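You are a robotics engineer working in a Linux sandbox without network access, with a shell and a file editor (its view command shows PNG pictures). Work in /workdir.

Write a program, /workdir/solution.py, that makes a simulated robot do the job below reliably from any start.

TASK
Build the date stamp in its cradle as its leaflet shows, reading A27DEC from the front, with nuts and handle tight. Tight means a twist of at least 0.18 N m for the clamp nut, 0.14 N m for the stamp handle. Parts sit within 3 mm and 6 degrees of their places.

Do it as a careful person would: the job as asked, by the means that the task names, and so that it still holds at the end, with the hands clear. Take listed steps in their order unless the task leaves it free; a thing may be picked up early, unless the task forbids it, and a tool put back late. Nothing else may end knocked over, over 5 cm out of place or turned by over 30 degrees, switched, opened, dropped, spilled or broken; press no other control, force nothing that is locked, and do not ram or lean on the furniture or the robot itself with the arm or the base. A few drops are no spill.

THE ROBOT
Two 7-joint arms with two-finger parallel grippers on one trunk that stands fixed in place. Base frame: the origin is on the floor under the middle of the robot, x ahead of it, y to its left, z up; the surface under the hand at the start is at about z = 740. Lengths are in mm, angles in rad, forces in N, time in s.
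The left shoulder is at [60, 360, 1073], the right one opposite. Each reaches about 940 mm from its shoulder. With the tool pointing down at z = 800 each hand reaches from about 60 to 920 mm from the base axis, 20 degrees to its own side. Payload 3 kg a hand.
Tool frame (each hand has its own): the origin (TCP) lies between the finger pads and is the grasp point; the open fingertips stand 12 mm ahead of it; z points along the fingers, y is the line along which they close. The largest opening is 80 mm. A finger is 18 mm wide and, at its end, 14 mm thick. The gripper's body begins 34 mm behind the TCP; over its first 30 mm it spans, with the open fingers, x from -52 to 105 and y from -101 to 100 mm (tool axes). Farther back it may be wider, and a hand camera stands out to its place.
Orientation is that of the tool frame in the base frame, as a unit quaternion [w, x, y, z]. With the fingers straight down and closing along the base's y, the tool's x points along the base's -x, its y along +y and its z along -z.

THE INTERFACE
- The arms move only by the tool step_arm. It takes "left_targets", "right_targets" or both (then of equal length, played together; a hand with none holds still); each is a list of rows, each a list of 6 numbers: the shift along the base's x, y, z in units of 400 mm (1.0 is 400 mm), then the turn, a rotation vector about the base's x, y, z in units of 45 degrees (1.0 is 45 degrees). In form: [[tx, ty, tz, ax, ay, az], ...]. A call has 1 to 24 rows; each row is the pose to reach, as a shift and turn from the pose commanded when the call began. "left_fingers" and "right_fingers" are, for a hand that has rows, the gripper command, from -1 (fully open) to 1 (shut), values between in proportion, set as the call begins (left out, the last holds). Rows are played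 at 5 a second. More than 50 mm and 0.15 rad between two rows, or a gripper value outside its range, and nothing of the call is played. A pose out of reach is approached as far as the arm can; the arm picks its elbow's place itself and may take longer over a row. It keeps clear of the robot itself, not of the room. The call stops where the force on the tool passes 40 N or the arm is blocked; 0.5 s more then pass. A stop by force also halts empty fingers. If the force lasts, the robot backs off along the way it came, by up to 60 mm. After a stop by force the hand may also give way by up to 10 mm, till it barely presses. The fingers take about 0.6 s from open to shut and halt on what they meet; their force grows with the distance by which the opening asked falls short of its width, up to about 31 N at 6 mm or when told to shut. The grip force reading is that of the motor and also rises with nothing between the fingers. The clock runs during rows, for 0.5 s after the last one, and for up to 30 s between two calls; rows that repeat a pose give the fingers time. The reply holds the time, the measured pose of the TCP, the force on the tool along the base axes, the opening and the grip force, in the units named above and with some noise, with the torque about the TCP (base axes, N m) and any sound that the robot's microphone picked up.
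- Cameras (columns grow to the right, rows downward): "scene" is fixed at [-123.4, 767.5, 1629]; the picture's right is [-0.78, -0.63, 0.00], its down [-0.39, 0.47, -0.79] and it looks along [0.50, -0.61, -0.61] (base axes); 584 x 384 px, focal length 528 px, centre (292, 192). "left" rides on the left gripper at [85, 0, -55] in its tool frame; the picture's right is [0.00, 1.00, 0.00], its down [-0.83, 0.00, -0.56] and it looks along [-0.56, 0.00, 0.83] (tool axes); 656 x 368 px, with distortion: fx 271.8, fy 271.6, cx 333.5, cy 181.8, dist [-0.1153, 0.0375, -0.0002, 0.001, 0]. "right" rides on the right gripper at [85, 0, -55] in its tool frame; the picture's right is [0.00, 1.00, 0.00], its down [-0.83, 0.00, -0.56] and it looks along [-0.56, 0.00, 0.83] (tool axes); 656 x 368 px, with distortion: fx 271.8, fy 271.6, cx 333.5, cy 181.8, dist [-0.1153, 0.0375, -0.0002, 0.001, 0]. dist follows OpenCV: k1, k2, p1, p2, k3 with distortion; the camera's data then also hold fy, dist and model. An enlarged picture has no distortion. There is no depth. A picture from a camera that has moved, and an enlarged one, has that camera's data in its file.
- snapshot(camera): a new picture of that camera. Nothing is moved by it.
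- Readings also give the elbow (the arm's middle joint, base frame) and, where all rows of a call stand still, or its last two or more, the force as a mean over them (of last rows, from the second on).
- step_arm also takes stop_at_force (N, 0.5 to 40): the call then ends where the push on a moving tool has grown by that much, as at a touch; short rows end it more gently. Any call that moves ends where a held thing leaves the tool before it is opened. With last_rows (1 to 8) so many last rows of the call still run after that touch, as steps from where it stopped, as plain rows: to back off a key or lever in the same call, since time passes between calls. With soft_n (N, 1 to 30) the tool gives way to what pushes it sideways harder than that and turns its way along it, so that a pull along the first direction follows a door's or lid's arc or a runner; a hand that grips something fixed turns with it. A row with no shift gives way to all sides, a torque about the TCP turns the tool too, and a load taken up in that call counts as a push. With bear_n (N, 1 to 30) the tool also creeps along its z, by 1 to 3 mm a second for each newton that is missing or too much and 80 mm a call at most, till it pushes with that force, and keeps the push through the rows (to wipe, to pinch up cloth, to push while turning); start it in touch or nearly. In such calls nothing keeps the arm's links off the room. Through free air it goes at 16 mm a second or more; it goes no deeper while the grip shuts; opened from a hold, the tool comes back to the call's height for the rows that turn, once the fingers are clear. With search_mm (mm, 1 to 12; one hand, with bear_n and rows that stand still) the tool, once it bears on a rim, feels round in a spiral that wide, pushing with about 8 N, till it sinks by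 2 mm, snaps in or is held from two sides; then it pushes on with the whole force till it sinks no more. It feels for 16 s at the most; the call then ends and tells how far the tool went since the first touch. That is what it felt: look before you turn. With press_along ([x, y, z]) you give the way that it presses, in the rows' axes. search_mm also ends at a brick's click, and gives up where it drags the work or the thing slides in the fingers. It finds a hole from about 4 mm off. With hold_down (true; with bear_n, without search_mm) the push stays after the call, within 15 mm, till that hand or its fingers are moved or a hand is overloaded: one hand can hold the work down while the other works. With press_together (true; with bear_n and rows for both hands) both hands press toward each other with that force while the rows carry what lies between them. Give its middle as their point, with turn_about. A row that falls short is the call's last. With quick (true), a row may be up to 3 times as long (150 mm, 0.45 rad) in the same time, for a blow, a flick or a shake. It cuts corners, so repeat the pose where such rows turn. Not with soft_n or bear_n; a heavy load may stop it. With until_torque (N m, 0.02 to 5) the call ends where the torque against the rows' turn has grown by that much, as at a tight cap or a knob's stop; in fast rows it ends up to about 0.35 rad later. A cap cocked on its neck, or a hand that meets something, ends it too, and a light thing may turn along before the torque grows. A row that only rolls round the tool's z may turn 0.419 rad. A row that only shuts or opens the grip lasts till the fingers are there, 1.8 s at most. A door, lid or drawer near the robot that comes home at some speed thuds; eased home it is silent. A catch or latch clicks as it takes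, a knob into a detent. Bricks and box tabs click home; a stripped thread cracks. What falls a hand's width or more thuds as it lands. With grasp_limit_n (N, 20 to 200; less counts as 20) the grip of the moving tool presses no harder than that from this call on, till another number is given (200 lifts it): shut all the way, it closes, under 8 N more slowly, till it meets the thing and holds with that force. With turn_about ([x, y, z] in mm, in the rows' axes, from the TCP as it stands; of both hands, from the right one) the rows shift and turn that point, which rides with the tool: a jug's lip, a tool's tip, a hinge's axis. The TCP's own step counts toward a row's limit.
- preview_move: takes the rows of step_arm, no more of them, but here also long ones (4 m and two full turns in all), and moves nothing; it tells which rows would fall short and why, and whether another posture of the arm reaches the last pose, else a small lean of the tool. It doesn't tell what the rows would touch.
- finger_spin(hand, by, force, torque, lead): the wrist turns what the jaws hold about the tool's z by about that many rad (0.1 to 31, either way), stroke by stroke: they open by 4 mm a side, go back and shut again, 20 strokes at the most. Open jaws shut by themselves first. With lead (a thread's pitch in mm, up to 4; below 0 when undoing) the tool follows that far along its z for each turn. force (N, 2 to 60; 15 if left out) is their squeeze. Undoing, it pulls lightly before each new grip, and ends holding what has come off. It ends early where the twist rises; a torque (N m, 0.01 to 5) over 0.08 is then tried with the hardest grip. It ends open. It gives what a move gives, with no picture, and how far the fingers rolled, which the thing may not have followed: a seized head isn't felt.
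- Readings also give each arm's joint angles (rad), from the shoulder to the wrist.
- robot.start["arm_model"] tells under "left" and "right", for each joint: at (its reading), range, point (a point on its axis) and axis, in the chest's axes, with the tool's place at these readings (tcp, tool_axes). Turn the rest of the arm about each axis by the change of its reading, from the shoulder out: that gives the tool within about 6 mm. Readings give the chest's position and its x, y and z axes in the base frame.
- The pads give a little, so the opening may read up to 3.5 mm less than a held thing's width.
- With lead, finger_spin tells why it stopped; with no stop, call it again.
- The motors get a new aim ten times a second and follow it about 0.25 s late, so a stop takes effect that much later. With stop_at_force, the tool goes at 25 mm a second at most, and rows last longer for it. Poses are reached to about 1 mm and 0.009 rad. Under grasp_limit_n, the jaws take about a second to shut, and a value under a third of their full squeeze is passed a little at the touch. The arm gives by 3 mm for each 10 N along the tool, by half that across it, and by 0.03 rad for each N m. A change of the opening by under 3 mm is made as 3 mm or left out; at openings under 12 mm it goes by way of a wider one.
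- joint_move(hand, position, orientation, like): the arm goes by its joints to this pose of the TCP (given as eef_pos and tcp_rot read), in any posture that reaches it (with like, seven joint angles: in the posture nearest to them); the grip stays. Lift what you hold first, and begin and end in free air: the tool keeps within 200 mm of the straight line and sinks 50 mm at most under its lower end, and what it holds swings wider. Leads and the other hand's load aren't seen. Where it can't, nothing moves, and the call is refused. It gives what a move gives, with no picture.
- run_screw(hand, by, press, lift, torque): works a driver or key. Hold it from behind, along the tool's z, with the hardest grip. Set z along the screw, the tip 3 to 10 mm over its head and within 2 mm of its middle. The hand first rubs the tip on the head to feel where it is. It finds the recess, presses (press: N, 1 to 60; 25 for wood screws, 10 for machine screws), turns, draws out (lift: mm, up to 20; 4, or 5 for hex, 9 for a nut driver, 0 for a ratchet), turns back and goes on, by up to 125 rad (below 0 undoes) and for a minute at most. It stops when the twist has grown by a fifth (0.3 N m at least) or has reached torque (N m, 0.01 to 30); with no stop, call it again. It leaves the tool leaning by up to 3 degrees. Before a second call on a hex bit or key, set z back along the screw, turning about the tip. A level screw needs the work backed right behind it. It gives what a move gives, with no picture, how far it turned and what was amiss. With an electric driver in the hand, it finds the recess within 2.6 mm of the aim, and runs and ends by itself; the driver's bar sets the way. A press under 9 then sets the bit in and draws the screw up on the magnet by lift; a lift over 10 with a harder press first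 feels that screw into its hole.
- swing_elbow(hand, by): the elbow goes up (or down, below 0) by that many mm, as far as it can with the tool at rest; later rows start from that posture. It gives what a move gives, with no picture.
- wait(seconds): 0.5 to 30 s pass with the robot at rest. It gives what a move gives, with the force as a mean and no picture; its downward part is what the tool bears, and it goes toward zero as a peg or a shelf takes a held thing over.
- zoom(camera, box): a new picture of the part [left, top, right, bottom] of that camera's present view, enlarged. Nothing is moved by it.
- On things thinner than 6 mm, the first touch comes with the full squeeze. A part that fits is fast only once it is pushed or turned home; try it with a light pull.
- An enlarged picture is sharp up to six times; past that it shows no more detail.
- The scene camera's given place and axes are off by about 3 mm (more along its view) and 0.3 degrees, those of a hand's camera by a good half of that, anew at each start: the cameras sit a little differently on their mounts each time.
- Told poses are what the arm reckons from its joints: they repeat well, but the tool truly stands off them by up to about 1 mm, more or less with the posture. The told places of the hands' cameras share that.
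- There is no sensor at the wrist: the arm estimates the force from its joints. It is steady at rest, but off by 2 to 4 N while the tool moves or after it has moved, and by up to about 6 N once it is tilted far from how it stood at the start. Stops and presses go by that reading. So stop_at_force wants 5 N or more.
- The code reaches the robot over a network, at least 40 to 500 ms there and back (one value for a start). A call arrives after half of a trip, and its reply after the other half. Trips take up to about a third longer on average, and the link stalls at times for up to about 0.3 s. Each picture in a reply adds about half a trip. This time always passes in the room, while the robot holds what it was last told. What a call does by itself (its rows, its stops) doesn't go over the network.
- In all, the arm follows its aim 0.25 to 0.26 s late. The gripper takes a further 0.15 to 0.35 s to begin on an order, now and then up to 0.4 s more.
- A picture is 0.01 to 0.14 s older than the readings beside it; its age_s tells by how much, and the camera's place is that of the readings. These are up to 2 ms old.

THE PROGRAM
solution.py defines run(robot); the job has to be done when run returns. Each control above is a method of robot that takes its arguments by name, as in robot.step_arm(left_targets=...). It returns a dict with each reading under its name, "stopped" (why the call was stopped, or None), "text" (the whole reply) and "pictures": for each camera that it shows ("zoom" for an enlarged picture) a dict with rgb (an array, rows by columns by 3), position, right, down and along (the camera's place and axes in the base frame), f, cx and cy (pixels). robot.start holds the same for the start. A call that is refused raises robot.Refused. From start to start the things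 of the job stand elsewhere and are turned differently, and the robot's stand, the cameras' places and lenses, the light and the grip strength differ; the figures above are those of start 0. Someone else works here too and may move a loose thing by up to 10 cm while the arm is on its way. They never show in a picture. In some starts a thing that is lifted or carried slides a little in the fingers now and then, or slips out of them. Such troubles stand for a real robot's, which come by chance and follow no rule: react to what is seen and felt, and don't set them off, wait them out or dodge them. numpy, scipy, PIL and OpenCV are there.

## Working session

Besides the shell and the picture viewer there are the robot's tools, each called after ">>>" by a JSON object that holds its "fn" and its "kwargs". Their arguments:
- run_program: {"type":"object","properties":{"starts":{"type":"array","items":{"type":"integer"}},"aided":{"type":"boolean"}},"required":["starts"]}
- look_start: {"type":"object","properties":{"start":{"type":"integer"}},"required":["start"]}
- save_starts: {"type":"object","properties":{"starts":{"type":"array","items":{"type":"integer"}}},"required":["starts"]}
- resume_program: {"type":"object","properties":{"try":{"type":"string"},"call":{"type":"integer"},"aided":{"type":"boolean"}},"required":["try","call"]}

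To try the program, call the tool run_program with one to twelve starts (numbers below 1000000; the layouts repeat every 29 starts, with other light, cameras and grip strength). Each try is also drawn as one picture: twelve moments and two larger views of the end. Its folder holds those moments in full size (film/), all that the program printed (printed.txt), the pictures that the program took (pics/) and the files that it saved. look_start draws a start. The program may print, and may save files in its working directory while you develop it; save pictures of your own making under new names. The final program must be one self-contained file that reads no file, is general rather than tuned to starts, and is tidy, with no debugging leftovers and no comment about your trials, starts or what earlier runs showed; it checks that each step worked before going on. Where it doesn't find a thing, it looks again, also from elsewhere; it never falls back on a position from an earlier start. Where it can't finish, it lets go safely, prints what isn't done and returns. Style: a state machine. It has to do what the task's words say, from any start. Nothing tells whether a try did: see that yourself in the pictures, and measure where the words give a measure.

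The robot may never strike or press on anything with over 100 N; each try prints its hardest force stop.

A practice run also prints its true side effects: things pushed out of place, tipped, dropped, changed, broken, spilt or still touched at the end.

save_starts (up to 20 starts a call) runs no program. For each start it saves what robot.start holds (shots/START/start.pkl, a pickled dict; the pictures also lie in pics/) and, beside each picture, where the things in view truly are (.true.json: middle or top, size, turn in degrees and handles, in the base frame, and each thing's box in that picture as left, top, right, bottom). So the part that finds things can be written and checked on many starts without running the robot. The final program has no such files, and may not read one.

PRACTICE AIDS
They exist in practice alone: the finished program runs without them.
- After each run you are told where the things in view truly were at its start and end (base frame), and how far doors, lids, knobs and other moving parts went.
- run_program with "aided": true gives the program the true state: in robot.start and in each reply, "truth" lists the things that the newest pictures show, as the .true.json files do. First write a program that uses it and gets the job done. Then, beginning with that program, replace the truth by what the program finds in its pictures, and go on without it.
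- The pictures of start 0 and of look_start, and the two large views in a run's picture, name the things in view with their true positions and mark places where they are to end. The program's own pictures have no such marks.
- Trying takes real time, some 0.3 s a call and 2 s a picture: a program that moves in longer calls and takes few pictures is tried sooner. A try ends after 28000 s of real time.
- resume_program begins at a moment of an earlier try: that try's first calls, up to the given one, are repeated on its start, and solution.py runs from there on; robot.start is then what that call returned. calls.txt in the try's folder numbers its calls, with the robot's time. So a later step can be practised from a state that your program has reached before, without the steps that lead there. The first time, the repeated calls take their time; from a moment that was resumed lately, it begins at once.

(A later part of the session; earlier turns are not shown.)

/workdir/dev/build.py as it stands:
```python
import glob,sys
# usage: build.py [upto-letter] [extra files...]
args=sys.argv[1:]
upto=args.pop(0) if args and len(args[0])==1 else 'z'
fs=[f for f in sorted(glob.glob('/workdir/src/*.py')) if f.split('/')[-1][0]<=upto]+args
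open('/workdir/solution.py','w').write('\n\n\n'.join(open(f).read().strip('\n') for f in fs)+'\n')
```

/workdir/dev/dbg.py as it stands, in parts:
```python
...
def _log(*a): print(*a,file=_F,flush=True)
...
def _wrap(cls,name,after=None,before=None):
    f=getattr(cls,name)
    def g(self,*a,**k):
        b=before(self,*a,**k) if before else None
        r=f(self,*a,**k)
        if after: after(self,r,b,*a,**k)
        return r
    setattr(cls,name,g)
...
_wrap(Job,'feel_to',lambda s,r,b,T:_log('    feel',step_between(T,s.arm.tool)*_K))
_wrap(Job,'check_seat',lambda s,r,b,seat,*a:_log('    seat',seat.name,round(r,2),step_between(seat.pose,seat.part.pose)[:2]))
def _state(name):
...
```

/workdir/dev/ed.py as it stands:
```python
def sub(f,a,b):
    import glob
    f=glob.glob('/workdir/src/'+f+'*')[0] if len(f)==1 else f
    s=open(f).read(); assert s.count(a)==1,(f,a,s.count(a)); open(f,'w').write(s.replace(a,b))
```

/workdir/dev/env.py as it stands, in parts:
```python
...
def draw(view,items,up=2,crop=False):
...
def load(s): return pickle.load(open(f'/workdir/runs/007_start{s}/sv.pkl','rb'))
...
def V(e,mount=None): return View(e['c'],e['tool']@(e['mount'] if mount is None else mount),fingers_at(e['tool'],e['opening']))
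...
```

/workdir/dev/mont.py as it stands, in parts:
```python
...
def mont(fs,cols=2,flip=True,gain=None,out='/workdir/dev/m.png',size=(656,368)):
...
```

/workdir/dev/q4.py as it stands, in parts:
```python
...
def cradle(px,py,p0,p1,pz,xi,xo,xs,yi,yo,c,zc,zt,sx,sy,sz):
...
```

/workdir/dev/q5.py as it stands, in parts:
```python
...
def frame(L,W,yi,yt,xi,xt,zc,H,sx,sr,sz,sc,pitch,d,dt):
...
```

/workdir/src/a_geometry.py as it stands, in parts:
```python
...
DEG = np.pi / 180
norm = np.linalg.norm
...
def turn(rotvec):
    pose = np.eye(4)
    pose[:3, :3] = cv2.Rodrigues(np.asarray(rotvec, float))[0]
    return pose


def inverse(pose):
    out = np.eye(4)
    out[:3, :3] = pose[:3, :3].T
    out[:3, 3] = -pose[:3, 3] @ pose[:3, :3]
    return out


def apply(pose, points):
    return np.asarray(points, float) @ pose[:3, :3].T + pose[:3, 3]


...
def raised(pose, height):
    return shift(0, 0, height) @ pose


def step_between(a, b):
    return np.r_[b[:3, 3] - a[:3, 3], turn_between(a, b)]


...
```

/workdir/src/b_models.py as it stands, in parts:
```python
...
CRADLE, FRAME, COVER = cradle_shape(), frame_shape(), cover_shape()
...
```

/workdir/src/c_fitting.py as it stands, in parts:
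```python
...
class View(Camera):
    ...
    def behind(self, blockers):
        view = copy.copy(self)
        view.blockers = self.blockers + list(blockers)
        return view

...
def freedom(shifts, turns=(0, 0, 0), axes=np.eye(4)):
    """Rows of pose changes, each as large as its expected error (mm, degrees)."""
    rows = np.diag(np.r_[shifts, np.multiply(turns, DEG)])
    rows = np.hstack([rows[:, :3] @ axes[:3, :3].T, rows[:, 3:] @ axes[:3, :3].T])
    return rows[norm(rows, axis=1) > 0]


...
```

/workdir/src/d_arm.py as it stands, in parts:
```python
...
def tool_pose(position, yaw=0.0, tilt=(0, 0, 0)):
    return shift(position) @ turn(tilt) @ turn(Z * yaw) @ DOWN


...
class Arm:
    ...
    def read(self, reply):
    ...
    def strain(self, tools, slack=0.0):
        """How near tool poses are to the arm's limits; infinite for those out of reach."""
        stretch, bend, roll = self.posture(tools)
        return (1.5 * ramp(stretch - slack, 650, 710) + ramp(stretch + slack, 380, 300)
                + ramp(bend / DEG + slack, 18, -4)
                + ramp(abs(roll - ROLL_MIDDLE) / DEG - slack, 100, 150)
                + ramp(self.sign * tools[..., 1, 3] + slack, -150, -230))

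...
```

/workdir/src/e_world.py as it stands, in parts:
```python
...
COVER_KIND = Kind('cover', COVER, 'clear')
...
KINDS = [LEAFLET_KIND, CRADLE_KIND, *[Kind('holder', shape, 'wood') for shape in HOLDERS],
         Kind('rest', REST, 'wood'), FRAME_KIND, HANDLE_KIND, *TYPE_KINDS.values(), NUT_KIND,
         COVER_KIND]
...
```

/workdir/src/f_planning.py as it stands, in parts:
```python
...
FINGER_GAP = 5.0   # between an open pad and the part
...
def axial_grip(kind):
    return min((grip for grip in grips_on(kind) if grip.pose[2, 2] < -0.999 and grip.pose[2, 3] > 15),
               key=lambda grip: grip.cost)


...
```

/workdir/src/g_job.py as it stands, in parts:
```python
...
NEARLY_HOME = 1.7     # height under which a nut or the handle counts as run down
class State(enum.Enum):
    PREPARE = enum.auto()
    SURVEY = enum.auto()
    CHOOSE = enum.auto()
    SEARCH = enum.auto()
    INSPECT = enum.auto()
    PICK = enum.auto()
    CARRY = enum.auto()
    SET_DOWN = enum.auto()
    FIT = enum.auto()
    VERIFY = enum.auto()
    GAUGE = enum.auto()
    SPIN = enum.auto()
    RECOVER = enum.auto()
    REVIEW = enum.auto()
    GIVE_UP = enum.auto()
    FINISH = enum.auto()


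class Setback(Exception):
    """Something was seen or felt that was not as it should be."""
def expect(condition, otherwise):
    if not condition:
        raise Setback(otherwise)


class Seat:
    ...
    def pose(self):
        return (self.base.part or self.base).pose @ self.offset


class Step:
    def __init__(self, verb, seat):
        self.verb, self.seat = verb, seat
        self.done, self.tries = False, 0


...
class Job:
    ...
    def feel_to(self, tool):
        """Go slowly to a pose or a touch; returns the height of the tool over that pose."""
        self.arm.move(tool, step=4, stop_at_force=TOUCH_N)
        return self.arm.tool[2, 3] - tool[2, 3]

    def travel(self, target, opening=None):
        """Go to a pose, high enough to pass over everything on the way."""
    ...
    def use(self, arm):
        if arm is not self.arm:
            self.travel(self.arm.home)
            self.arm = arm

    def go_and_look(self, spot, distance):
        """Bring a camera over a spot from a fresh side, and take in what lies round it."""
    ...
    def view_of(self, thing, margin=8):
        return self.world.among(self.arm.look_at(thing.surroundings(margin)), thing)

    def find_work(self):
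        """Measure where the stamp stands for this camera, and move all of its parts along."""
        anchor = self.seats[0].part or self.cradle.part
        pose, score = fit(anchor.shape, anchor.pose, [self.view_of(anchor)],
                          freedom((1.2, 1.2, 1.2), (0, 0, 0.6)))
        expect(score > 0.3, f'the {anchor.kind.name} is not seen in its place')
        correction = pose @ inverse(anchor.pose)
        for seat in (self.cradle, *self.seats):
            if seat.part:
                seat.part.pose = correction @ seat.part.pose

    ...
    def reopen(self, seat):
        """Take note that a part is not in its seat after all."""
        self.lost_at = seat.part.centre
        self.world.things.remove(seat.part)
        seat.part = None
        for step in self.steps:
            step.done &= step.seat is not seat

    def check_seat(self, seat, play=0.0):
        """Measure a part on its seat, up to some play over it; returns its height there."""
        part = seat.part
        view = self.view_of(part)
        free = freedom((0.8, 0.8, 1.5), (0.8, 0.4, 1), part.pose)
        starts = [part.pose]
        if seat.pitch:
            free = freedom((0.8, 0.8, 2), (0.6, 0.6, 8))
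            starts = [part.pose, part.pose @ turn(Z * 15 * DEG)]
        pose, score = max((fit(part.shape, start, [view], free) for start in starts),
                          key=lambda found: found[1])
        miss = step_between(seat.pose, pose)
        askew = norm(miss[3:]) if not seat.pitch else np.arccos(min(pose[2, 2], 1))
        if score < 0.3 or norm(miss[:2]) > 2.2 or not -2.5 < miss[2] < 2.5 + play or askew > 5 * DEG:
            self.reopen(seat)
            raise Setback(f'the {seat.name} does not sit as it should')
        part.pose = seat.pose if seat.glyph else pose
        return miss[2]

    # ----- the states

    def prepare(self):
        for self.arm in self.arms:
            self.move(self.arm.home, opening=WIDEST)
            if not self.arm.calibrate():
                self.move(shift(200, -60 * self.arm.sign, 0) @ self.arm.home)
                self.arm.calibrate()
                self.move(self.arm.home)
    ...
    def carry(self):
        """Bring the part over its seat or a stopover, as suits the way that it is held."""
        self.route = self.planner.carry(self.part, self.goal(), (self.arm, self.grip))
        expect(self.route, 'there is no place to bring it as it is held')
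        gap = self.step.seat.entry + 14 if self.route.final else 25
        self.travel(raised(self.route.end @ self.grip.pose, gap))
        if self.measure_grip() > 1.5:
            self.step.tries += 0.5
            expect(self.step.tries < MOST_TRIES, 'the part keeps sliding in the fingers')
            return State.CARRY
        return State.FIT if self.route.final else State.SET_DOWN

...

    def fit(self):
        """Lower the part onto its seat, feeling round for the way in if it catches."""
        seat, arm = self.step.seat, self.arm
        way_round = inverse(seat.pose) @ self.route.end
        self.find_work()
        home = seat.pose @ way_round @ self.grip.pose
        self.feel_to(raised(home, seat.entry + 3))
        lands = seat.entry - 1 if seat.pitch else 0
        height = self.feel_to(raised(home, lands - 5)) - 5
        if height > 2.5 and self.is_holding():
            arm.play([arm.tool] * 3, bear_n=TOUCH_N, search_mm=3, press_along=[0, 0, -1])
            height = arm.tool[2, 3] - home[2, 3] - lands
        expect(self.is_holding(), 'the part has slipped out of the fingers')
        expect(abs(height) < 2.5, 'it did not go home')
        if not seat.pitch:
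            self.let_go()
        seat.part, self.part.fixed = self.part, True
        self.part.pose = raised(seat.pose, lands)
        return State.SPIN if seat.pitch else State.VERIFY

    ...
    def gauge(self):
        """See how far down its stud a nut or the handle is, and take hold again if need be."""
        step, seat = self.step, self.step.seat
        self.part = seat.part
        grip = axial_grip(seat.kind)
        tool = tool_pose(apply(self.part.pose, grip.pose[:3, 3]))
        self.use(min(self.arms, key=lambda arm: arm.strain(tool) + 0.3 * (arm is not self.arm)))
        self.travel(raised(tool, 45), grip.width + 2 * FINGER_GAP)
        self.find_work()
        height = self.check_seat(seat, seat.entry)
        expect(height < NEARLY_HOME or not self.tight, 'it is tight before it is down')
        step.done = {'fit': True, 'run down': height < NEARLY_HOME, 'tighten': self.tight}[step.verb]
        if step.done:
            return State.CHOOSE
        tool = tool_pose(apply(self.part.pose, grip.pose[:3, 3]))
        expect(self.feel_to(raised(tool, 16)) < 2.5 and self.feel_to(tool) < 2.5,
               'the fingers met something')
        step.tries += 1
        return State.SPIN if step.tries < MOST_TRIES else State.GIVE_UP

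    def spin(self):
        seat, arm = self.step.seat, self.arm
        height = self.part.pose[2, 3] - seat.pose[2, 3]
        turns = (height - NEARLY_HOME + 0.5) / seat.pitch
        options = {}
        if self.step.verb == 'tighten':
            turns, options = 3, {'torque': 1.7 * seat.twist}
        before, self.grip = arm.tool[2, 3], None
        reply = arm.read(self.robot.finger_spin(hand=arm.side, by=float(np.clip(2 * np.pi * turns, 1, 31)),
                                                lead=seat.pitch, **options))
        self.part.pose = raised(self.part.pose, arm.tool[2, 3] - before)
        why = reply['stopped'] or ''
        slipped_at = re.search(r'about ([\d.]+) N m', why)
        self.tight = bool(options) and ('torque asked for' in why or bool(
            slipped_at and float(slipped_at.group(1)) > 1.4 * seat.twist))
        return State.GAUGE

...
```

```bash
cd /workdir && cat src/f_planning.py; grep -n "cover" runs/020_start0/trace.txt | head -40
```

```text
# ---------------------------------------------------------------------------
# Planning: which arm and which grip bring a part to its place, and by way of where
# ---------------------------------------------------------------------------

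FINGER_GAP = 5.0   # between an open pad and the part
Grip = namedtuple('Grip', 'pose width cost')           # pose: of the tool, in the part's frame
Carry = namedtuple('Carry', 'arm grip start end final')  # start, end: poses of the part

# Lines along which the fingers can close on a part, as (x, z, yaw in degrees, width),
# and how many turns about its z leave the part the same.
HOLDS = {
    'frame': ([(0, 8, 0, 40), (STUD_X, 28, 90, 8), (STUD_X, 28, 270, 8)], 2),
    'type': ([(0, 20, 0, 24), (0, 20, 90, 16), (0, 20, 180, 24), (0, 20, 270, 16)], 1),
    'cover': ([(0, 3, 0, 36), (0, 12.5, 0, 6), (0, 12.5, 90, 6)], 2),
    'nut': ([(0, 12, 0, 26)], 12),
    'handle': ([(0, 57, 0, 33)], 24),
}


def gripper_points():
    """Points on the gripper's body, its camera and the wrist, in tool axes."""
    outline = [(-20, 75, -34), (20, 75, -34), (-18, 101, -41), (18, 101, -41), (-52, 55, -43),
               (85, 30, -39), (105, 45, -59)]
    body = skin(np.vstack([box((x,), (-y, y), (z, -110)) for x, y, z in outline]), 10)
    return np.vstack([body[body[:, 2] > -109], skin(lathe([(58, -100), (58, -270)], 12), 30)])


def finger_points():
    """Points on the space that the two fingers sweep as they close on a part of no width."""
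    one = np.vstack([skin(box((-9, 9), (0.1, 14 + FINGER_GAP), (-6, 12)), 3.2),
                     skin(np.vstack([box((-9, 9), (5, 16 + FINGER_GAP), (-6,)),
                                     box((-11.5, 11.5), (12, 28 + FINGER_GAP), (-30,))]), 7)])
    return np.vstack([one, one * [1, -1, 1]])


GRIPPER_POINTS, FINGER_POINTS = gripper_points(), finger_points()
FINGER_SIDES = np.sign(FINGER_POINTS[:, 1:2])


def hand_points(width):
    return np.vstack([GRIPPER_POINTS, FINGER_POINTS + FINGER_SIDES * Y * width / 2])


@functools.lru_cache(maxsize=None)
def grips_on(kind):
    """Every way to hold a part; a grip costs more the less of the pads bears on it."""
    grips = []
    for x, z, yaw, width in HOLDS[kind.name][0]:
        pad = box(np.arange(-8, 9), (width / 2 - 0.8,), np.arange(-5.5, 11))
        hand = hand_points(width + 2)
        for lean, depth in itertools.product(range(-180, 180, 10), range(0, 15, 2)):
            pose = shift(x, 0, z) @ turn(Z * yaw * DEG) @ turn(Y * lean * DEG) @ raised(DOWN, depth)
            area = (kind.shape.clearance(apply(pose, pad)) < 0).sum()
            if area > min(60, 4 * width) and kind.shape.clearance(apply(pose, hand)).min() > 0.9:
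                grips.append(Grip(pose, width, 40 / area + x / 60))
    return grips


def axial_grip(kind):
    return min((grip for grip in grips_on(kind) if grip.pose[2, 2] < -0.999 and grip.pose[2, 3] > 15),
               key=lambda grip: grip.cost)


class Relief:
    """Heights of the things on the table, on a 1 mm grid."""

    CORNER, SIZE = np.array([0, -800]), np.array([1300, 1600])

    def __init__(self, world, without=None, besides=()):
        self.world = world
        heights = np.full(self.SIZE, TABLE_Z, np.float32)
        for thing in (*world.things, *besides):
            if thing is not without:
                low, high = thing.corners.min(0).astype(int), thing.corners.max(0) + 1
                floor = np.mgrid[low[0]:high[0], low[1]:high[1], TABLE_Z:TABLE_Z + 1].reshape(3, -1).T
                eye = apply(inverse(thing.pose), thing.centre * [1, 1, 0] + 5e5 * Z)
                tops = 5e5 - thing.shape.cast(eye, unit(apply(inverse(thing.pose), floor) - eye))[0]
                cells = self.cells(floor)
                heights.flat[cells] = np.maximum(heights.flat[cells], tops)
        self.widened = {0: heights}

    def cells(self, points):
        x, y = (np.clip(np.int32(points[..., k] + (0.5 - self.CORNER[k])), 0, self.SIZE[k] - 1)
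                for k in (0, 1))
        return x * self.SIZE[1] + y

    def headroom(self, points, margin):
        """How far a set of points is above whatever lies within a margin of it."""
        if margin not in self.widened:
            self.widened[margin] = ndimage.maximum_filter(self.widened[0], 2 * margin + 1)
        return (points[..., 2] - self.widened[margin].ravel()[self.cells(points)]).min(-1)

    def crowding(self, tools, widths, slack=0):
        """How near the hand comes to things at tool poses; infinite where it would touch."""
        spread = widths[:, None, None] / 2 * tools[:, None, :3, 1]
        fingers = apply_each(tools, FINGER_POINTS) + FINGER_SIDES * spread
        body = apply_each(tools, GRIPPER_POINTS)
        wrist = tools[:, :3, 3] - TOOL_LENGTH * tools[:, :3, 2]
        from_walls = np.minimum(self.from_walls(wrist) - 100, self.from_walls(body).min(-1))
        return (0.1 * ramp(self.headroom(fingers, 0 if slack else 1) + slack, 3, 0.5)
                + 0.4 * ramp(self.headroom(body, 6 - slack) + slack, 15, 3)
                + 0.3 * (self.headroom(fingers, 4) < -slack) + 0.3 * (self.headroom(body, 16) < 0)
                + 0.5 * ramp(from_walls + slack, 40, 0))

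    def from_walls(self, points):
        """Distance from the table's sides and back, beyond which the room may be in the way."""
        (_, right), (back, left) = self.world.table
        return np.min([points[..., 1] - right, left - points[..., 1], back - points[..., 0]], axis=0)

    def free_spots(self, count=7):
        """Roomy places on the table, by preference near the middle of the robot's reach."""
        x, y = np.indices(self.SIZE) + self.CORNER[:, None, None]
        bare = (self.widened[0] == TABLE_Z) & (self.world.inland(np.dstack([x, y])) > 0)
        room = cv2.distanceTransform(np.uint8(bare), cv2.DIST_L2, 3)
        worth = np.minimum(room, 100) - 0.1 * abs(y) - 0.2 * np.maximum(abs(x - 540) - 80, 0)
        worth[room < 30] = -np.inf
        for _ in range(count):
            best = worth.argmax()
            yield np.array([x.flat[best], y.flat[best], TABLE_Z])
            worth[np.hypot(x - x.flat[best], y - y.flat[best]) < 110] = -np.inf


class Planner:
    def __init__(self, world, arms):
        self.world, self.arms = world, arms
        self.random = np.random.default_rng(0)
        self.whim = 0.0   # size of a random cost, so that a retry goes another way

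    def efforts(self, relief, tools, widths, slack=0):
        """Cost of tool poses, for each arm along the last axis."""
        shape = tools.shape[:-2]
        tools, widths = tools.reshape(-1, 4, 4), np.broadcast_to(widths, shape).ravel()
        tilt, cant = np.arccos(np.clip(-tools[:, 2, 2], -1, 1)), abs(tools[:, 2, 1])
        costs = 0.4 * (tilt + ramp(tilt / DEG, 45, 62 + slack) + ramp(cant, 0, 0.55))
        costs = costs[:, None] + self.whim * self.random.random((len(tools), len(self.arms)))
        left = np.flatnonzero(costs[:, 0] < np.inf)
        costs[left] += 0.7 * np.transpose([arm.strain(tools[left], 2 * slack) for arm in self.arms])
        left = np.flatnonzero(costs.min(1) < np.inf)
        for some in np.array_split(left, len(left) // 200 + 1):
            costs[some] += relief.crowding(tools[some], widths[some], slack)[:, None]
        return costs.reshape(*shape, -1)

    def holding(self, relief, kind, poses, grips, slack=0):
        """Cost by pose, grip and arm of holding a part, and the turn about its z that is best."""
        angles = np.linspace(0, 2 * np.pi, HOLDS[kind.name][1], endpoint=False)
        held = np.array([[turn(Z * angle) @ grip.pose for grip in grips] for angle in angles])
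        costs = self.efforts(relief, np.array(poses)[:, None, None] @ held,
                             [grip.width for grip in grips], slack)
        return costs.min(1), angles[costs.argmin(1)]

    def stopovers(self, relief, part):
        """Poses on the table at which a part can be set down and taken anew, with their costs."""
        kind, tilt = part.kind, np.arccos(np.clip(part.pose[2, 2], -1, 1)) / DEG
        ways = [(np.eye(4), 1.0)]
        if tilt > 45:
            ways.append((max(kind.rests, key=lambda rest: abs(rest[2, :2]) @ abs(part.pose[2, :2])
                             + rest[2, 2] * part.pose[2, 2]), 1.0))
            ways.append((ways[-1][0] @ turn(Z * np.pi), 1.0))
            if kind.name in ('type', 'nut'):
                ways += [(kind.laid(turn(Y * side * tip * DEG)), 1.6) for side in (-1, 1)
                         for tip in (11, 101) if tip < tilt - 30]
        points = skin(kind.shape.bounds(), 12)
        for spot, (way, cost) in itertools.product(relief.free_spots(), ways):
            span = 2 * np.pi / (HOLDS[kind.name][1] if way[2, 2] == 1 else 1)
            for yaw in np.arange(0, span - 1e-6, np.pi / 4):
                pose = shift(spot) @ turn(Z * yaw) @ way
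                placed = apply(pose, points)
                sunk = placed[:, 2].min() - TABLE_Z - 0.5
                if relief.headroom(placed, 12) > sunk and self.world.inland(placed).min() > 20:
                    yield pose, cost + 0.4 * (relief.headroom(placed, 30) < sunk)

    def hemmed_in(self, part, later):
        """Whether things that are to come later would make a part much harder to take."""
        now, then = (self.holding(Relief(self.world, part, besides), part.kind, [part.pose],
                                  grips_on(part.kind))[0].min() for besides in ((), later))
        return then > now + 0.4

    def carry(self, part, goal, held=None):
        """The first of the carries that bring a part to its goal, or with no goal to stand free.

        held is the arm and the grip that have it already, if any do.
        """
        relief = Relief(self.world, part)
        ends = [] if goal is None else [(goal, 0.0)]
        cost, carry = self.cheapest(relief, part, ends, True, held)
        if cost > 1.5:
            ends += self.stopovers(relief, part)
            cost, carry = self.cheapest(relief, part, ends, goal is not None, held)
        return carry

    def cheapest(self, relief, part, ends, to_goal, held):
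        """Cost and first carry of the best way over (pose, toll) pairs; the goal comes first."""
        def placing(costs, grips):
            costs = costs.copy()
            if to_goal:
                costs[0] += np.array([[self.awkwardness(kind, grip)] for grip in grips])
            return costs

        if not ends:
            return np.inf, None
        kind, grips = part.kind, grips_on(part.kind)
        poses, tolls = map(np.array, zip(*ends))
        costs, turns = self.holding(relief, kind, [*poses, part.pose], grips)
        take, put = costs + [[grip.cost] for grip in grips], placing(costs[:-1], grips)
        arrived = np.arange(len(poses)) == 0 if to_goal else poses[:, 2, 2] > 0.9
        to_go = np.where(arrived, tolls, np.inf)
        for _ in range(3):
            onward = (put + to_go[:, None, None]).min(0)
            to_go = np.minimum(to_go, tolls + (take[:-1] + onward).min((1, 2)))
        first, first_turns = take[-1], turns[-1]
        if held:
            grips = [held[1]]
            costs, turns = self.holding(relief, kind, poses, grips, slack=2)
            put = placing(costs, grips)
            first = np.array([[0 if arm is held[0] else np.inf for arm in self.arms]])
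            first_turns = np.zeros(first.shape)
        total = first + put + to_go[:, None, None]
        end, grip, arm = np.unravel_index(total.argmin(), total.shape)
        if total.min() == np.inf:
            return np.inf, None
        return total.min(), Carry(self.arms[arm], grips[grip],
                                  part.pose @ turn(Z * first_turns[grip, arm]),
                                  poses[end] @ turn(Z * turns[end, grip, arm]), to_goal and end == 0)

    @staticmethod
    def awkwardness(kind, grip):
        """Cost of fitting a part with a grip; what is screwed on must be held along its axis."""
        lean = norm(tilt_of(grip.pose)) / DEG
        if kind.name in ('nut', 'handle'):
            return 0 if lean < 2.5 and norm(inverse(grip.pose)[:2, 3]) < 1.5 else np.inf
        return ramp(lean, 0, 33) + ramp(abs(grip.pose[0, 3]), 15, 40)

    def viewpoint(self, spot, distance, favoured, earlier):
        """An arm and a tool pose that give a clear view of a spot, away from earlier eyes."""
        aim = shift(-apply(MOUNT, (0, -0.12 * distance, distance)))
        tilts = [np.zeros(3), *ring(15 * DEG, 0, 8), *ring(30 * DEG, 0, 8)]
        tools = np.array([tool_pose(spot, yaw * DEG, tilt) @ aim
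                          for yaw in range(0, 360, 30) for tilt in tilts])
        relief = Relief(self.world)
        eyes = (tools @ MOUNT)[:, :3, 3]
        sights = unit(eyes - spot)
        lines = spot + sights[:, None] * np.arange(40, distance, 4)[:, None]
        costs = (0.5 * (relief.headroom(lines, 16) < 0) + 0.1 * sights[:, 0]
                 + (np.arccos(sights[:, 2]) / (30 * DEG) - 1) ** 2)
        for eye in earlier:
            costs += 0.7 * np.maximum(1 - norm(eyes - eye, axis=1) / (0.7 * distance), 0)
        costs = (costs[:, None] + self.efforts(relief, shift(0, 0, -20) @ tools, WIDEST)
                 + [0 if arm is favoured else 0.15 for arm in self.arms])
        best, arm = np.unravel_index(costs.argmin(), costs.shape)
        return (self.arms[arm], tools[best]) if costs.min() < np.inf else None
23:    v12 new cover None [ 556.  -462.4  745.7  113.6    3.8] 0.45
204:367 INSPECT fit clear cover right 0.5
205:    v79 locate True cover None [ 556.  -458.1  751.   112.5    6.4] 0.63
207:371 PICK fit clear cover right 0.5
208:    v80 cover [ 0.18  0.15  0.1   0.12 -0.    0.19] 0.61
211:    v81 cover [ 0.07 -0.31 -0.45  0.5   0.23 -0.16] 0.57
212:    v81 cover [ 0.07 -0.31 -0.45  0.58  0.29 -0.17] 0.57
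213:385 CARRY fit clear cover right 0.5
215:    v82 cover [-0.11  0.2  -0.35 -0.22 -0.    0.  ] 0.49
216:    v82 cover [ 0.32 -0.15 -0.08 -2.52  0.07  0.52] 0.48
217:392 FIT fit clear cover right 0.5
222:399 VERIFY fit clear cover right 0.5
224:    v85 cover [ 0.27  0.13 -2.9   0.13 -0.02  0.17] 0.63
225:  !! the clear cover does not sit as it should open 46.5 [636.  -75.  851.3 -89.6 179.5]
226:399 RECOVER fit clear cover right 1.5
227:401 SEARCH fit clear cover right 2.0
228:417 SURVEY fit clear cover right 5.5
229:447 SURVEY fit clear cover right 9.0
230:471 SURVEY fit clear cover right 12.5
231:497 SURVEY fit clear cover right 16.0
232:522 GIVE_UP fit clear cover right 16.5
233:522 FINISH fit clear cover right 16.5
```

```bash
cd /workdir && sed -n 26,75p runs/020_start0/trace.txt | cut -c1-170; echo ...; sed -n 204,226p runs/020_start0/trace.txt | cut -c1-200
```

```text
    v16 locate True frame None [ 475.4 -179.3  740.1   81.1    0. ] 0.64
    plan ('right', 40, 'lean', np.float64(0.0), '[ 0.  0. 14.]', 'tilts', [0, 0], '[634.4 -75.3 760.1  89.9   0. ]', True) 1s
70 PICK fit type frame right 0.5
    v17 frame [ 0.27  0.5   0.32  0.    0.   -0.1 ] 0.66
    feel [-0.04  0.42  0.29  0.01  0.16 -0.06]
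    feel [ 0.26  0.42 -0.41  0.01  0.16 -0.06]
    v18 frame [-0.01  0.03  0.37  0.06 -0.   -0.34] 0.56
    v18 frame [-0.    0.01  0.41  0.09  0.03 -0.36] 0.56
88 CARRY fit type frame right 0.5
    plan ('right', 40, 'lean', np.float64(0.1), '[-0.02 -0.01 13.63]', 'tilts', [0, 0], '[634.4 -75.3 760.1  89.9   0. ]', True) 0s
    v19 frame [ 0.02 -0.37  0.11 -0.12  0.02  0.03] 0.6
    v19 frame [ 0.01 -0.38  0.11 -0.13  0.1   0.03] 0.6
92 FIT fit type frame right 0.5
    v20 cradle [ 0.44  1.91 -0.11  0.    0.    0.23] 0.6
    feel [-0.13  0.18  0.31 -0.06  0.03  0.25]
      R stopped in row 4 (right hand): the force on the tool changed by as much as was asked; the commanded pose now lies on the row's line, as far along as the tool got 
    feel [ 0.27 -0.62 13.01  0.03 -0.21 -0.07]
      R the right tool went since the first touch: [-1.0, -0.9, -4.2] | stopped in row 3 (right hand): it sank and bears again, or is held from two sides; the commanded p
106 VERIFY fit type frame right 0.5
    v21 frame [-0.7  -1.87  0.53  0.    0.   -0.18] 0.66
    v22 frame [ 0.09 -0.38  0.31 -0.02 -0.04 -0.01] 0.66
    seat type frame 0.31 [ 0.09 -0.38]
106 INSPECT fit type A right 0.5
    v24 locate True type A [ 724.1  314.9  740.6 -130.1    0. ] 0.82
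    plan ('left', 24, 'lean', np.float64(0.0), '[ 0.  0. 34.]', 'tilts', [0, 0], '[634.3 -26.9 756.8 -90.1   0. ]', True) 1s
115 PICK fit type A left 0.5
    v25 type [-1.04 -0.26  0.02  0.    0.    0.31] 0.87
    feel [-0.04 -0.54 -0.34 -0.1  -0.05 -0.33]
    feel [-0.24  0.66  0.16 -0.05  0.1   0.18]
    v26 type [-0.17 -0.06  0.1  -0.11  0.09  0.02] 0.86
    v26 type [-0.22 -0.13  0.18 -0.66  0.52  0.1 ] 0.87
130 CARRY fit type A left 0.5
    plan ('left', 24, 'lean', np.float64(0.1), '[-0.07  0.1  33.91]', 'tilts', [1, 0], '[634.3 -26.9 756.8 -90.1   0. ]', True) 0s
    v27 type [ 0.02 -0.06 -0.08 -0.02  0.05  0.04] 0.77
    v27 type [-0.02 -0.02 -0.02 -0.04  0.21  0.06] 0.77
136 FIT fit type A left 0.5
    v28 frame [ 1.14  0.67  0.71  0.   -0.    0.01] 0.71
    feel [-0.49  0.11  0.01  0.1   0.32  0.31]
      R stopped in row 9 (left hand): the force on the tool changed by as much as was asked; the commanded pose now lies on the row's line, as far along as the tool got o
    feel [ 1.11 -0.59  4.51  0.02  0.08  0.31]
144 VERIFY fit type A left 0.5
    v29 frame [ 0.6   0.19  0.31 -0.    0.    0.02] 0.71
    v30 type [ 0.14 -0.2  -0.06  0.02  0.02 -0.04] 0.85
    seat type A -0.06 [0. 0.]
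144 INSPECT fit type 2 left 0.5
    v32 locate True type 2 [520.8  26.7 741.4 -25.6   0. ] 0.87
    plan ('right', 24, 'lean', np.float64(0.0), '[ 0.  0. 34.]', 'tilts', [0, 0], '[636.  -45.5 757.8 -90.1   0. ]', True) 0s
149 PICK fit type 2 left 0.5
    v33 type [-0.55 -0.45 -0.49  0.    0.   -0.2 ] 0.84
    feel [-0.64  0.21 -0.72 -0.03 -0.11  0.17]
...
367 INSPECT fit clear cover right 0.5
    v79 locate True cover None [ 556.  -458.1  751.   112.5    6.4] 0.63
    plan ('right', 36, 'lean', np.float64(0.0), '[0. 0. 7.]', 'tilts', [6, 0], '[635.3 -75.8 788.4  90.    0. ]', True) 0s
371 PICK fit clear cover right 0.5
    v80 cover [ 0.18  0.15  0.1   0.12 -0.    0.19] 0.61
    feel [-0.21 -0.04 -0.55  0.11  0.13 -0.29]
    feel [ 0.18 -0.05  0.55  0.13  0.11  0.22]
    v81 cover [ 0.07 -0.31 -0.45  0.5   0.23 -0.16] 0.57
    v81 cover [ 0.07 -0.31 -0.45  0.58  0.29 -0.17] 0.57
385 CARRY fit clear cover right 0.5
    plan ('right', 36, 'lean', np.float64(0.6), '[ 0.43 -0.04  7.41]', 'tilts', [6, 1], '[635.3 -75.8 788.4  90.    0. ]', True) 0s
    v82 cover [-0.11  0.2  -0.35 -0.22 -0.    0.  ] 0.49
    v82 cover [ 0.32 -0.15 -0.08 -2.52  0.07  0.52] 0.48
392 FIT fit clear cover right 0.5
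    v83 frame [ 0.04  0.39  0.   -0.    0.   -0.01] 0.72
    feel [ 0.44 -0.12 -0.4  -0.06 -0.05 -0.27]
      R stopped in row 7 (right hand): the force on the tool changed by as much as was asked; the commanded pose now lies on the row's line, as far along as the tool got open 35.3
    feel [ 0.04  0.38  5.1  -0.14  0.04  0.3 ]
399 VERIFY fit clear cover right 0.5
    v84 frame [-0.01 -0.19 -0.06  0.    0.    0.03] 0.75
    v85 cover [ 0.27  0.13 -2.9   0.13 -0.02  0.17] 0.63
  !! the clear cover does not sit as it should open 46.5 [636.  -75.  851.3 -89.6 179.5]
399 RECOVER fit clear cover right 1.5
```

```bash
cd /workdir && cat dev/mont.py; cat > dev/sv.py <<'E'
# show saved views with the things drawn: sv.py run n1 n2 ...  (suffix r: raw)
exec(open('/workdir/dev/env.py').read())
def ld(run,n):
    d=glob.glob('/workdir/runs/%s*'%run)[0] if not glob.glob('/workdir/runs/%s'%run) else '/workdir/runs/'+run
    return pickle.load(open('%s/v%03d.pkl'%(d,n),'rb'))
if __name__=='__main__':
    ims=[]
    for a in sys.argv[2:]:
        e=ld(sys.argv[1],int(a.rstrip('rp'))); v=V(e)
        it=[] if a.endswith('r') else [(KINDS[k].shape,p) for k,p,g,f,isp in e['things'] if (isp or not a.endswith('p')) and k>0]
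        ims.append(draw(v,it,1))
    mont(ims,2 if len(ims)>1 else 1)
E
python3 dev/sv.py 020 85r 85p 82r 82p
```

```text
import cv2,glob,numpy as np,sys
def mont(fs,cols=2,flip=True,gain=None,out='/workdir/dev/m.png',size=(656,368)):
    ims=[]
    for f in fs:
        im=cv2.imread(f) if isinstance(f,str) else f
        h,w=im.shape[:2]; k=min(size[0]/w,size[1]/h)
        im=cv2.resize(im,(int(w*k),int(h*k)),interpolation=cv2.INTER_AREA)
        if flip: im=im[::-1,::-1]
        g=gain or min(4,230/np.percentile(im,99.5))
        im=np.clip(im.astype(float)*g,0,255).astype(np.uint8)
        o=np.zeros((size[1],size[0],3),np.uint8); o[:im.shape[0],:im.shape[1]]=im
        if isinstance(f,str): cv2.putText(o,f.split('/')[-1][:-4],(4,14),0,.45,(0,255,255),1)
        ims.append(o)
    while len(ims)%cols: ims.append(ims[0]*0)
    cv2.imwrite(out,np.vstack([np.hstack(ims[i:i+cols]) for i in range(0,len(ims),cols)]))
if __name__=='__main__':
    d=sys.argv[1]; a,b=int(sys.argv[2]),int(sys.argv[3])
    fs=[f for f in sorted(glob.glob(d+'/pics/*.png')) if a<=int(f.split('/')[-1].split('_')[0])<=b]
    mont(fs,int(sys.argv[4]) if len(sys.argv)>4 else 2,out=sys.argv[5] if len(sys.argv)>5 else '/workdir/dev/m.png')
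```

View /workdir/dev/m.png

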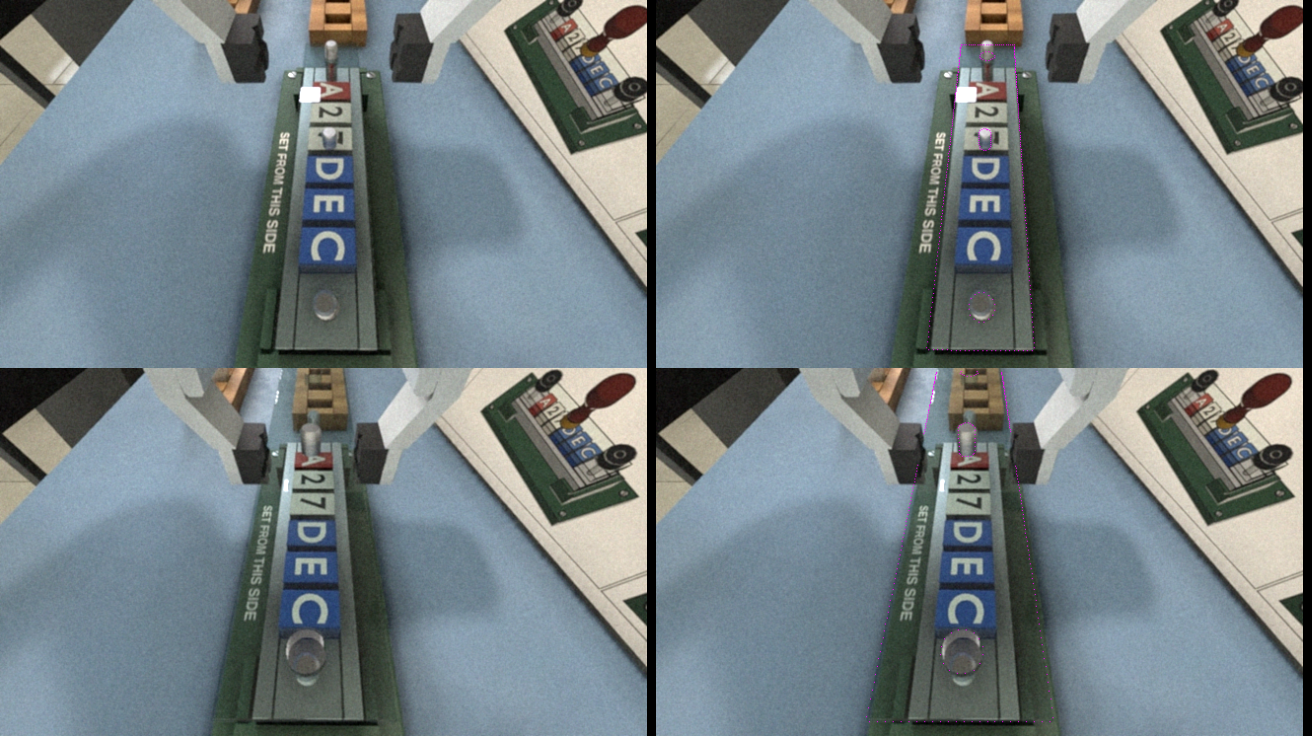

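```bash
cd /workdir && sed -n 1,26p runs/020_start0/trace.txt | cut -c1-150; grep -A1 -E "FIT|VERIFY" runs/020_start0/trace.txt | grep -v "^--" | paste - - | cut -c1-130; python3 dev/sv.py 020 20r 20 21 14
```

```text
0 PREPARE fit type frame left 0
    v2 ? [ 0.96 -0.93 -0.14  0.09  0.01 -0.04] 0.85
    v4 ? [ 1.25  2.31 -0.58 -0.06  0.01  0.05] 0.78
5 SURVEY fit type frame right 0
    v12 new leaflet None [ 803.3 -100.1  740.   -79.     0. ] 0.88
    v12 new cradle None [634.4 -75.6 740.   89.9   0. ] 0.59
    v12 new holder None [640.9 190.8 740.   90.1   0. ] 0.84
    v12 new holder None [521.3 190.2 740.   90.1   0. ] 0.83
    v12 new rest None [ 540.2 -388.3  740.   121.9    0. ] 0.74
    v12 new frame None [ 475.8 -180.5  740.    81.2    0. ] 0.73
    v12 new handle None [ 791.7 -379.9  751.2  -93.3   83.7] 0.69
    v12 new type A [ 725.1  313.9  740.  -127.3    0. ] 0.73
    v12 new type B [641.5 232.2 740.  -91.1   0. ] 0.64
    v12 new type 3 [522.2 206.3 740.  -90.6   0. ] 0.91
    v12 new type 2 [521.5  25.8 740.  -25.5   0. ] 0.9
    v12 new type 7 [448.5 -22.3 740.  170.6   0. ] 0.88
    v12 new type 4 [522.4 171.9 740.  -90.1   0. ] 0.91
    v12 new type C [ 543.3 -143.8  740.   113.     0. ] 0.67
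    v12 new type E [456.4  87.  740.   66.1   0. ] 0.64
    v12 new type D [ 725.9  160.   740.  -152.9    0. ] 0.69
    v12 new nut None [ 630.1 -234.7  740.    15.2    0. ] 0.74
    v12 new nut None [ 726.5 -194.1  740.    14.6    0. ] 0.74
    v12 new cover None [ 556.  -462.4  745.7  113.6    3.8] 0.45
    v14 cradle [0.01 0.25 0.08 0.   0.   0.  ] 0.65
62 INSPECT fit type frame right 0.5
    v16 locate True frame None [ 475.4 -179.3  740.1   81.1    0. ] 0.64
92 FIT fit type frame right 0.5	    v20 cradle [ 0.44  1.91 -0.11  0.    0.    0.23] 0.6
106 VERIFY fit type frame right 0.5	    v21 frame [-0.7  -1.87  0.53  0.    0.   -0.18] 0.66
136 FIT fit type A left 0.5	    v28 frame [ 1.14  0.67  0.71  0.   -0.    0.01] 0.71
144 VERIFY fit type A left 0.5	    v29 frame [ 0.6   0.19  0.31 -0.    0.    0.02] 0.71
173 FIT fit type 2 right 0.5	    v36 frame [-0.85 -0.31 -1.46  0.    0.   -0.07] 0.64
182 VERIFY fit type 2 right 0.5	    v37 frame [ 0.25  0.55 -0.03 -0.   -0.    0.07] 0.68
203 FIT fit type 7 right 0.5	    v44 frame [-0.13  0.03  0.11  0.    0.   -0.09] 0.67
211 VERIFY fit type 7 right 0.5	    v45 frame [ 0.21  0.21 -0.09 -0.   -0.    0.16] 0.71
275 FIT fit type D right 1.0	    v57 frame [-0.19 -0.14 -0.12 -0.   -0.    0.01] 0.69
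283 VERIFY fit type D right 1.0	    v58 frame [-0.06 -0.73  0.33  0.    0.   -0.1 ] 0.74
317 FIT fit type E left 1.0	    v66 frame [ 1.47 -0.14  0.9   0.    0.   -0.02] 0.72
325 VERIFY fit type E left 1.0	    v67 frame [-0.35  0.35 -0.22 -0.    0.    0.01] 0.75
359 FIT fit type C right 1.0	    v75 frame [-0.84 -0.27 -0.64  0.    0.    0.05] 0.71
367 VERIFY fit type C right 1.0	    v76 frame [-0.21 -0.53 -0.17  0.    0.    0.01] 0.79
392 FIT fit clear cover right 0.5	    v83 frame [ 0.04  0.39  0.   -0.    0.   -0.01] 0.72
399 VERIFY fit clear cover right 0.5	    v84 frame [-0.01 -0.19 -0.06  0.    0.    0.03] 0.75
```

View /workdir/dev/m.png

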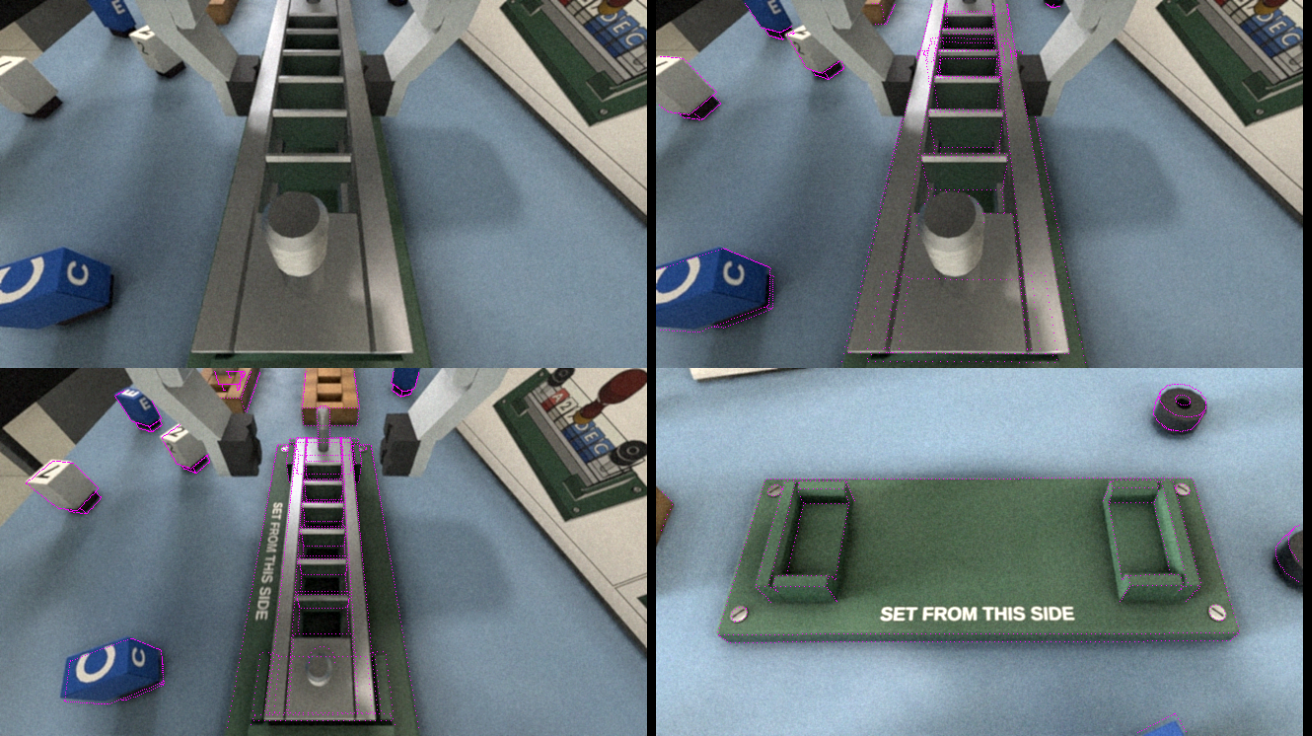

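```bash
cd /workdir && cat > /tmp/e.py <<'E'
exec(open('dev/ed.py').read())
sub('g',"    FIT = enum.auto()","    INSERT = enum.auto()")
sub('g',"return State.FIT if","return State.INSERT if")
sub('g',"    def fit(self):","    def insert(self):")
sub('g','''        anchor = self.seats[0].part or self.cradle.part
        pose, score = fit(anchor.shape, anchor.pose, [self.view_of(anchor)],
                          freedom((1.2, 1.2, 1.2), (0, 0, 0.6)))
        expect(score > 0.3, f'the {anchor.kind.name} is not seen in its place')
        correction = pose @ inverse(anchor.pose)
''','''        frame = self.seats[0].part
        if not frame:
            return
        pose, score = fit(FRAME, frame.pose, [self.view_of(frame)],
                          freedom((1.2, 1.2, 1.2), (0, 0, 0.6)))
        expect(score > 0.3, 'the frame is not seen in its place')
        correction = pose @ inverse(frame.pose)
''')
s=open('src/g_job.py').read()
a=s.index("    def check_seat("); b=s.index("    # ----- the states")
s=s[:a]+'''    def seen_on(self, seat, play):
        """Whether a part is seen on its seat, up to some play over it; takes note of its pose."""
        part = seat.part
        view = self.view_of(part)
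        free, starts = freedom((0.8, 0.8, 1.5), (0.8, 0.4, 1), part.pose), [part.pose]
        if seat.kind is COVER_KIND:
            free = freedom((0.6, 0.6, 0), (0, 0, 0.4))   # its faint edges tell little of its height
        elif seat.pitch:
            free = freedom((0.8, 0.8, 2), (0.6, 0.6, 8))
            starts.append(part.pose @ turn(Z * 15 * DEG))
        pose, score = max((fit(part.shape, start, [view], free) for start in starts),
                          key=lambda found: found[1])
        miss = step_between(seat.pose, pose)
        askew = np.arccos(min(pose[2, 2], 1)) if seat.pitch else norm(miss[3:])
        if score < 0.3 or norm(miss[:2]) > 2.2 or not -2.5 < miss[2] < 2.5 + play or askew > 5 * DEG:
            return False
        part.pose = seat.pose if seat.glyph else pose
        return True

    def check_seat(self, seat, play=0.0):
        """Make sure that a part sits where it should, looking from other sides if need be."""
        for again in range(3):
            if again:
                self.go_and_look(seat.part.centre, 170 + 0.6 * seat.kind.radius)
                self.find_work()
            if self.seen_on(seat, play):
                return
        self.reopen(seat)
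        raise Setback(f'the {seat.name} does not sit as it should')

    def hover_over(self, part):
        """Bring open fingers over a nut or the handle on its stud; returns the pose to grip it."""
        grip = axial_grip(part.kind)
        tool = tool_pose(apply(part.pose, grip.pose[:3, 3]))
        self.use(min(self.arms, key=lambda arm: arm.strain(tool) + 0.3 * (arm is not self.arm)))
        self.travel(raised(tool, 45), grip.width + 2 * FINGER_GAP)
        return tool

'''+s[b:]
a=s.index("        self.part = seat.part\n        grip = axial"); b=s.index("        expect(height < NEARLY_HOME or not")
s=s[:a]+'''        self.part = seat.part
        self.hover_over(self.part)
        self.find_work()
        self.check_seat(seat, seat.entry)
        height = seat.height
'''+s[b:]
open('src/g_job.py','w').write(s)
sub('g','''        tool = tool_pose(apply(self.part.pose, grip.pose[:3, 3]))
        expect(self.feel_to(raised(tool, 16))''','''        tool = self.hover_over(self.part)
        expect(self.feel_to(raised(tool, 16))''')
sub('g','''        height = self.part.pose[2, 3] - seat.pose[2, 3]
        turns = (height -''','''        turns = (seat.height -''')
sub('g','''.pose @ self.offset

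''','''.pose @ self.offset

    @property
    def height(self):
        """How far its part still has to go down."""
        return self.part.pose[2, 3] - self.pose[2, 3]

''')
sub('dev/dbg.py',"_wrap(Job,'check_seat',lambda s,r,b,seat,*a:_log('    seat',seat.name,round(r,2),step_between(seat.pose,seat.part.pose)[:2]))","_wrap(Job,'seen_on',lambda s,r,b,seat,*a:_log('    seat',seat.name,r,step_between(seat.pose,seat.part.pose)[:3]))")
E
python3 /tmp/e.py && cat > /tmp/t.py <<'E'
__name__='x'
exec(open('/workdir/dev/sv.py').read())
e=ld('020',85); v=V(e)
p=[p for k,p,g,f,i in e['things'] if i][0]
v=v.behind([(KINDS[k].shape,p) for k,p,g,f,i in e['things'] if not i])
q,s=fit(COVER,p,[v],freedom((0.6,0.6,0),(0,0,.4))); print(step_between(p,q)*K,s)
e=ld('020',76); v=V(e);v=v.behind([(KINDS[k].shape,p) for k,p,g,f,i in e['things'] if KINDS[k] is not COVER_KIND])
q,s=fit(COVER,p,[v],freedom((0.6,0.6,0),(0,0,.4))); print('absent',step_between(p,q)*K,s)
E
python3 /tmp/t.py; python3 dev/build.py dev/dbg.py
```

```text
[-0.17  0.14  0.    0.    0.   -0.06] 0.5343617130709362
absent [ 1.13  0.11  0.   -0.    0.   -0.  ] 0.35375562952837025
```

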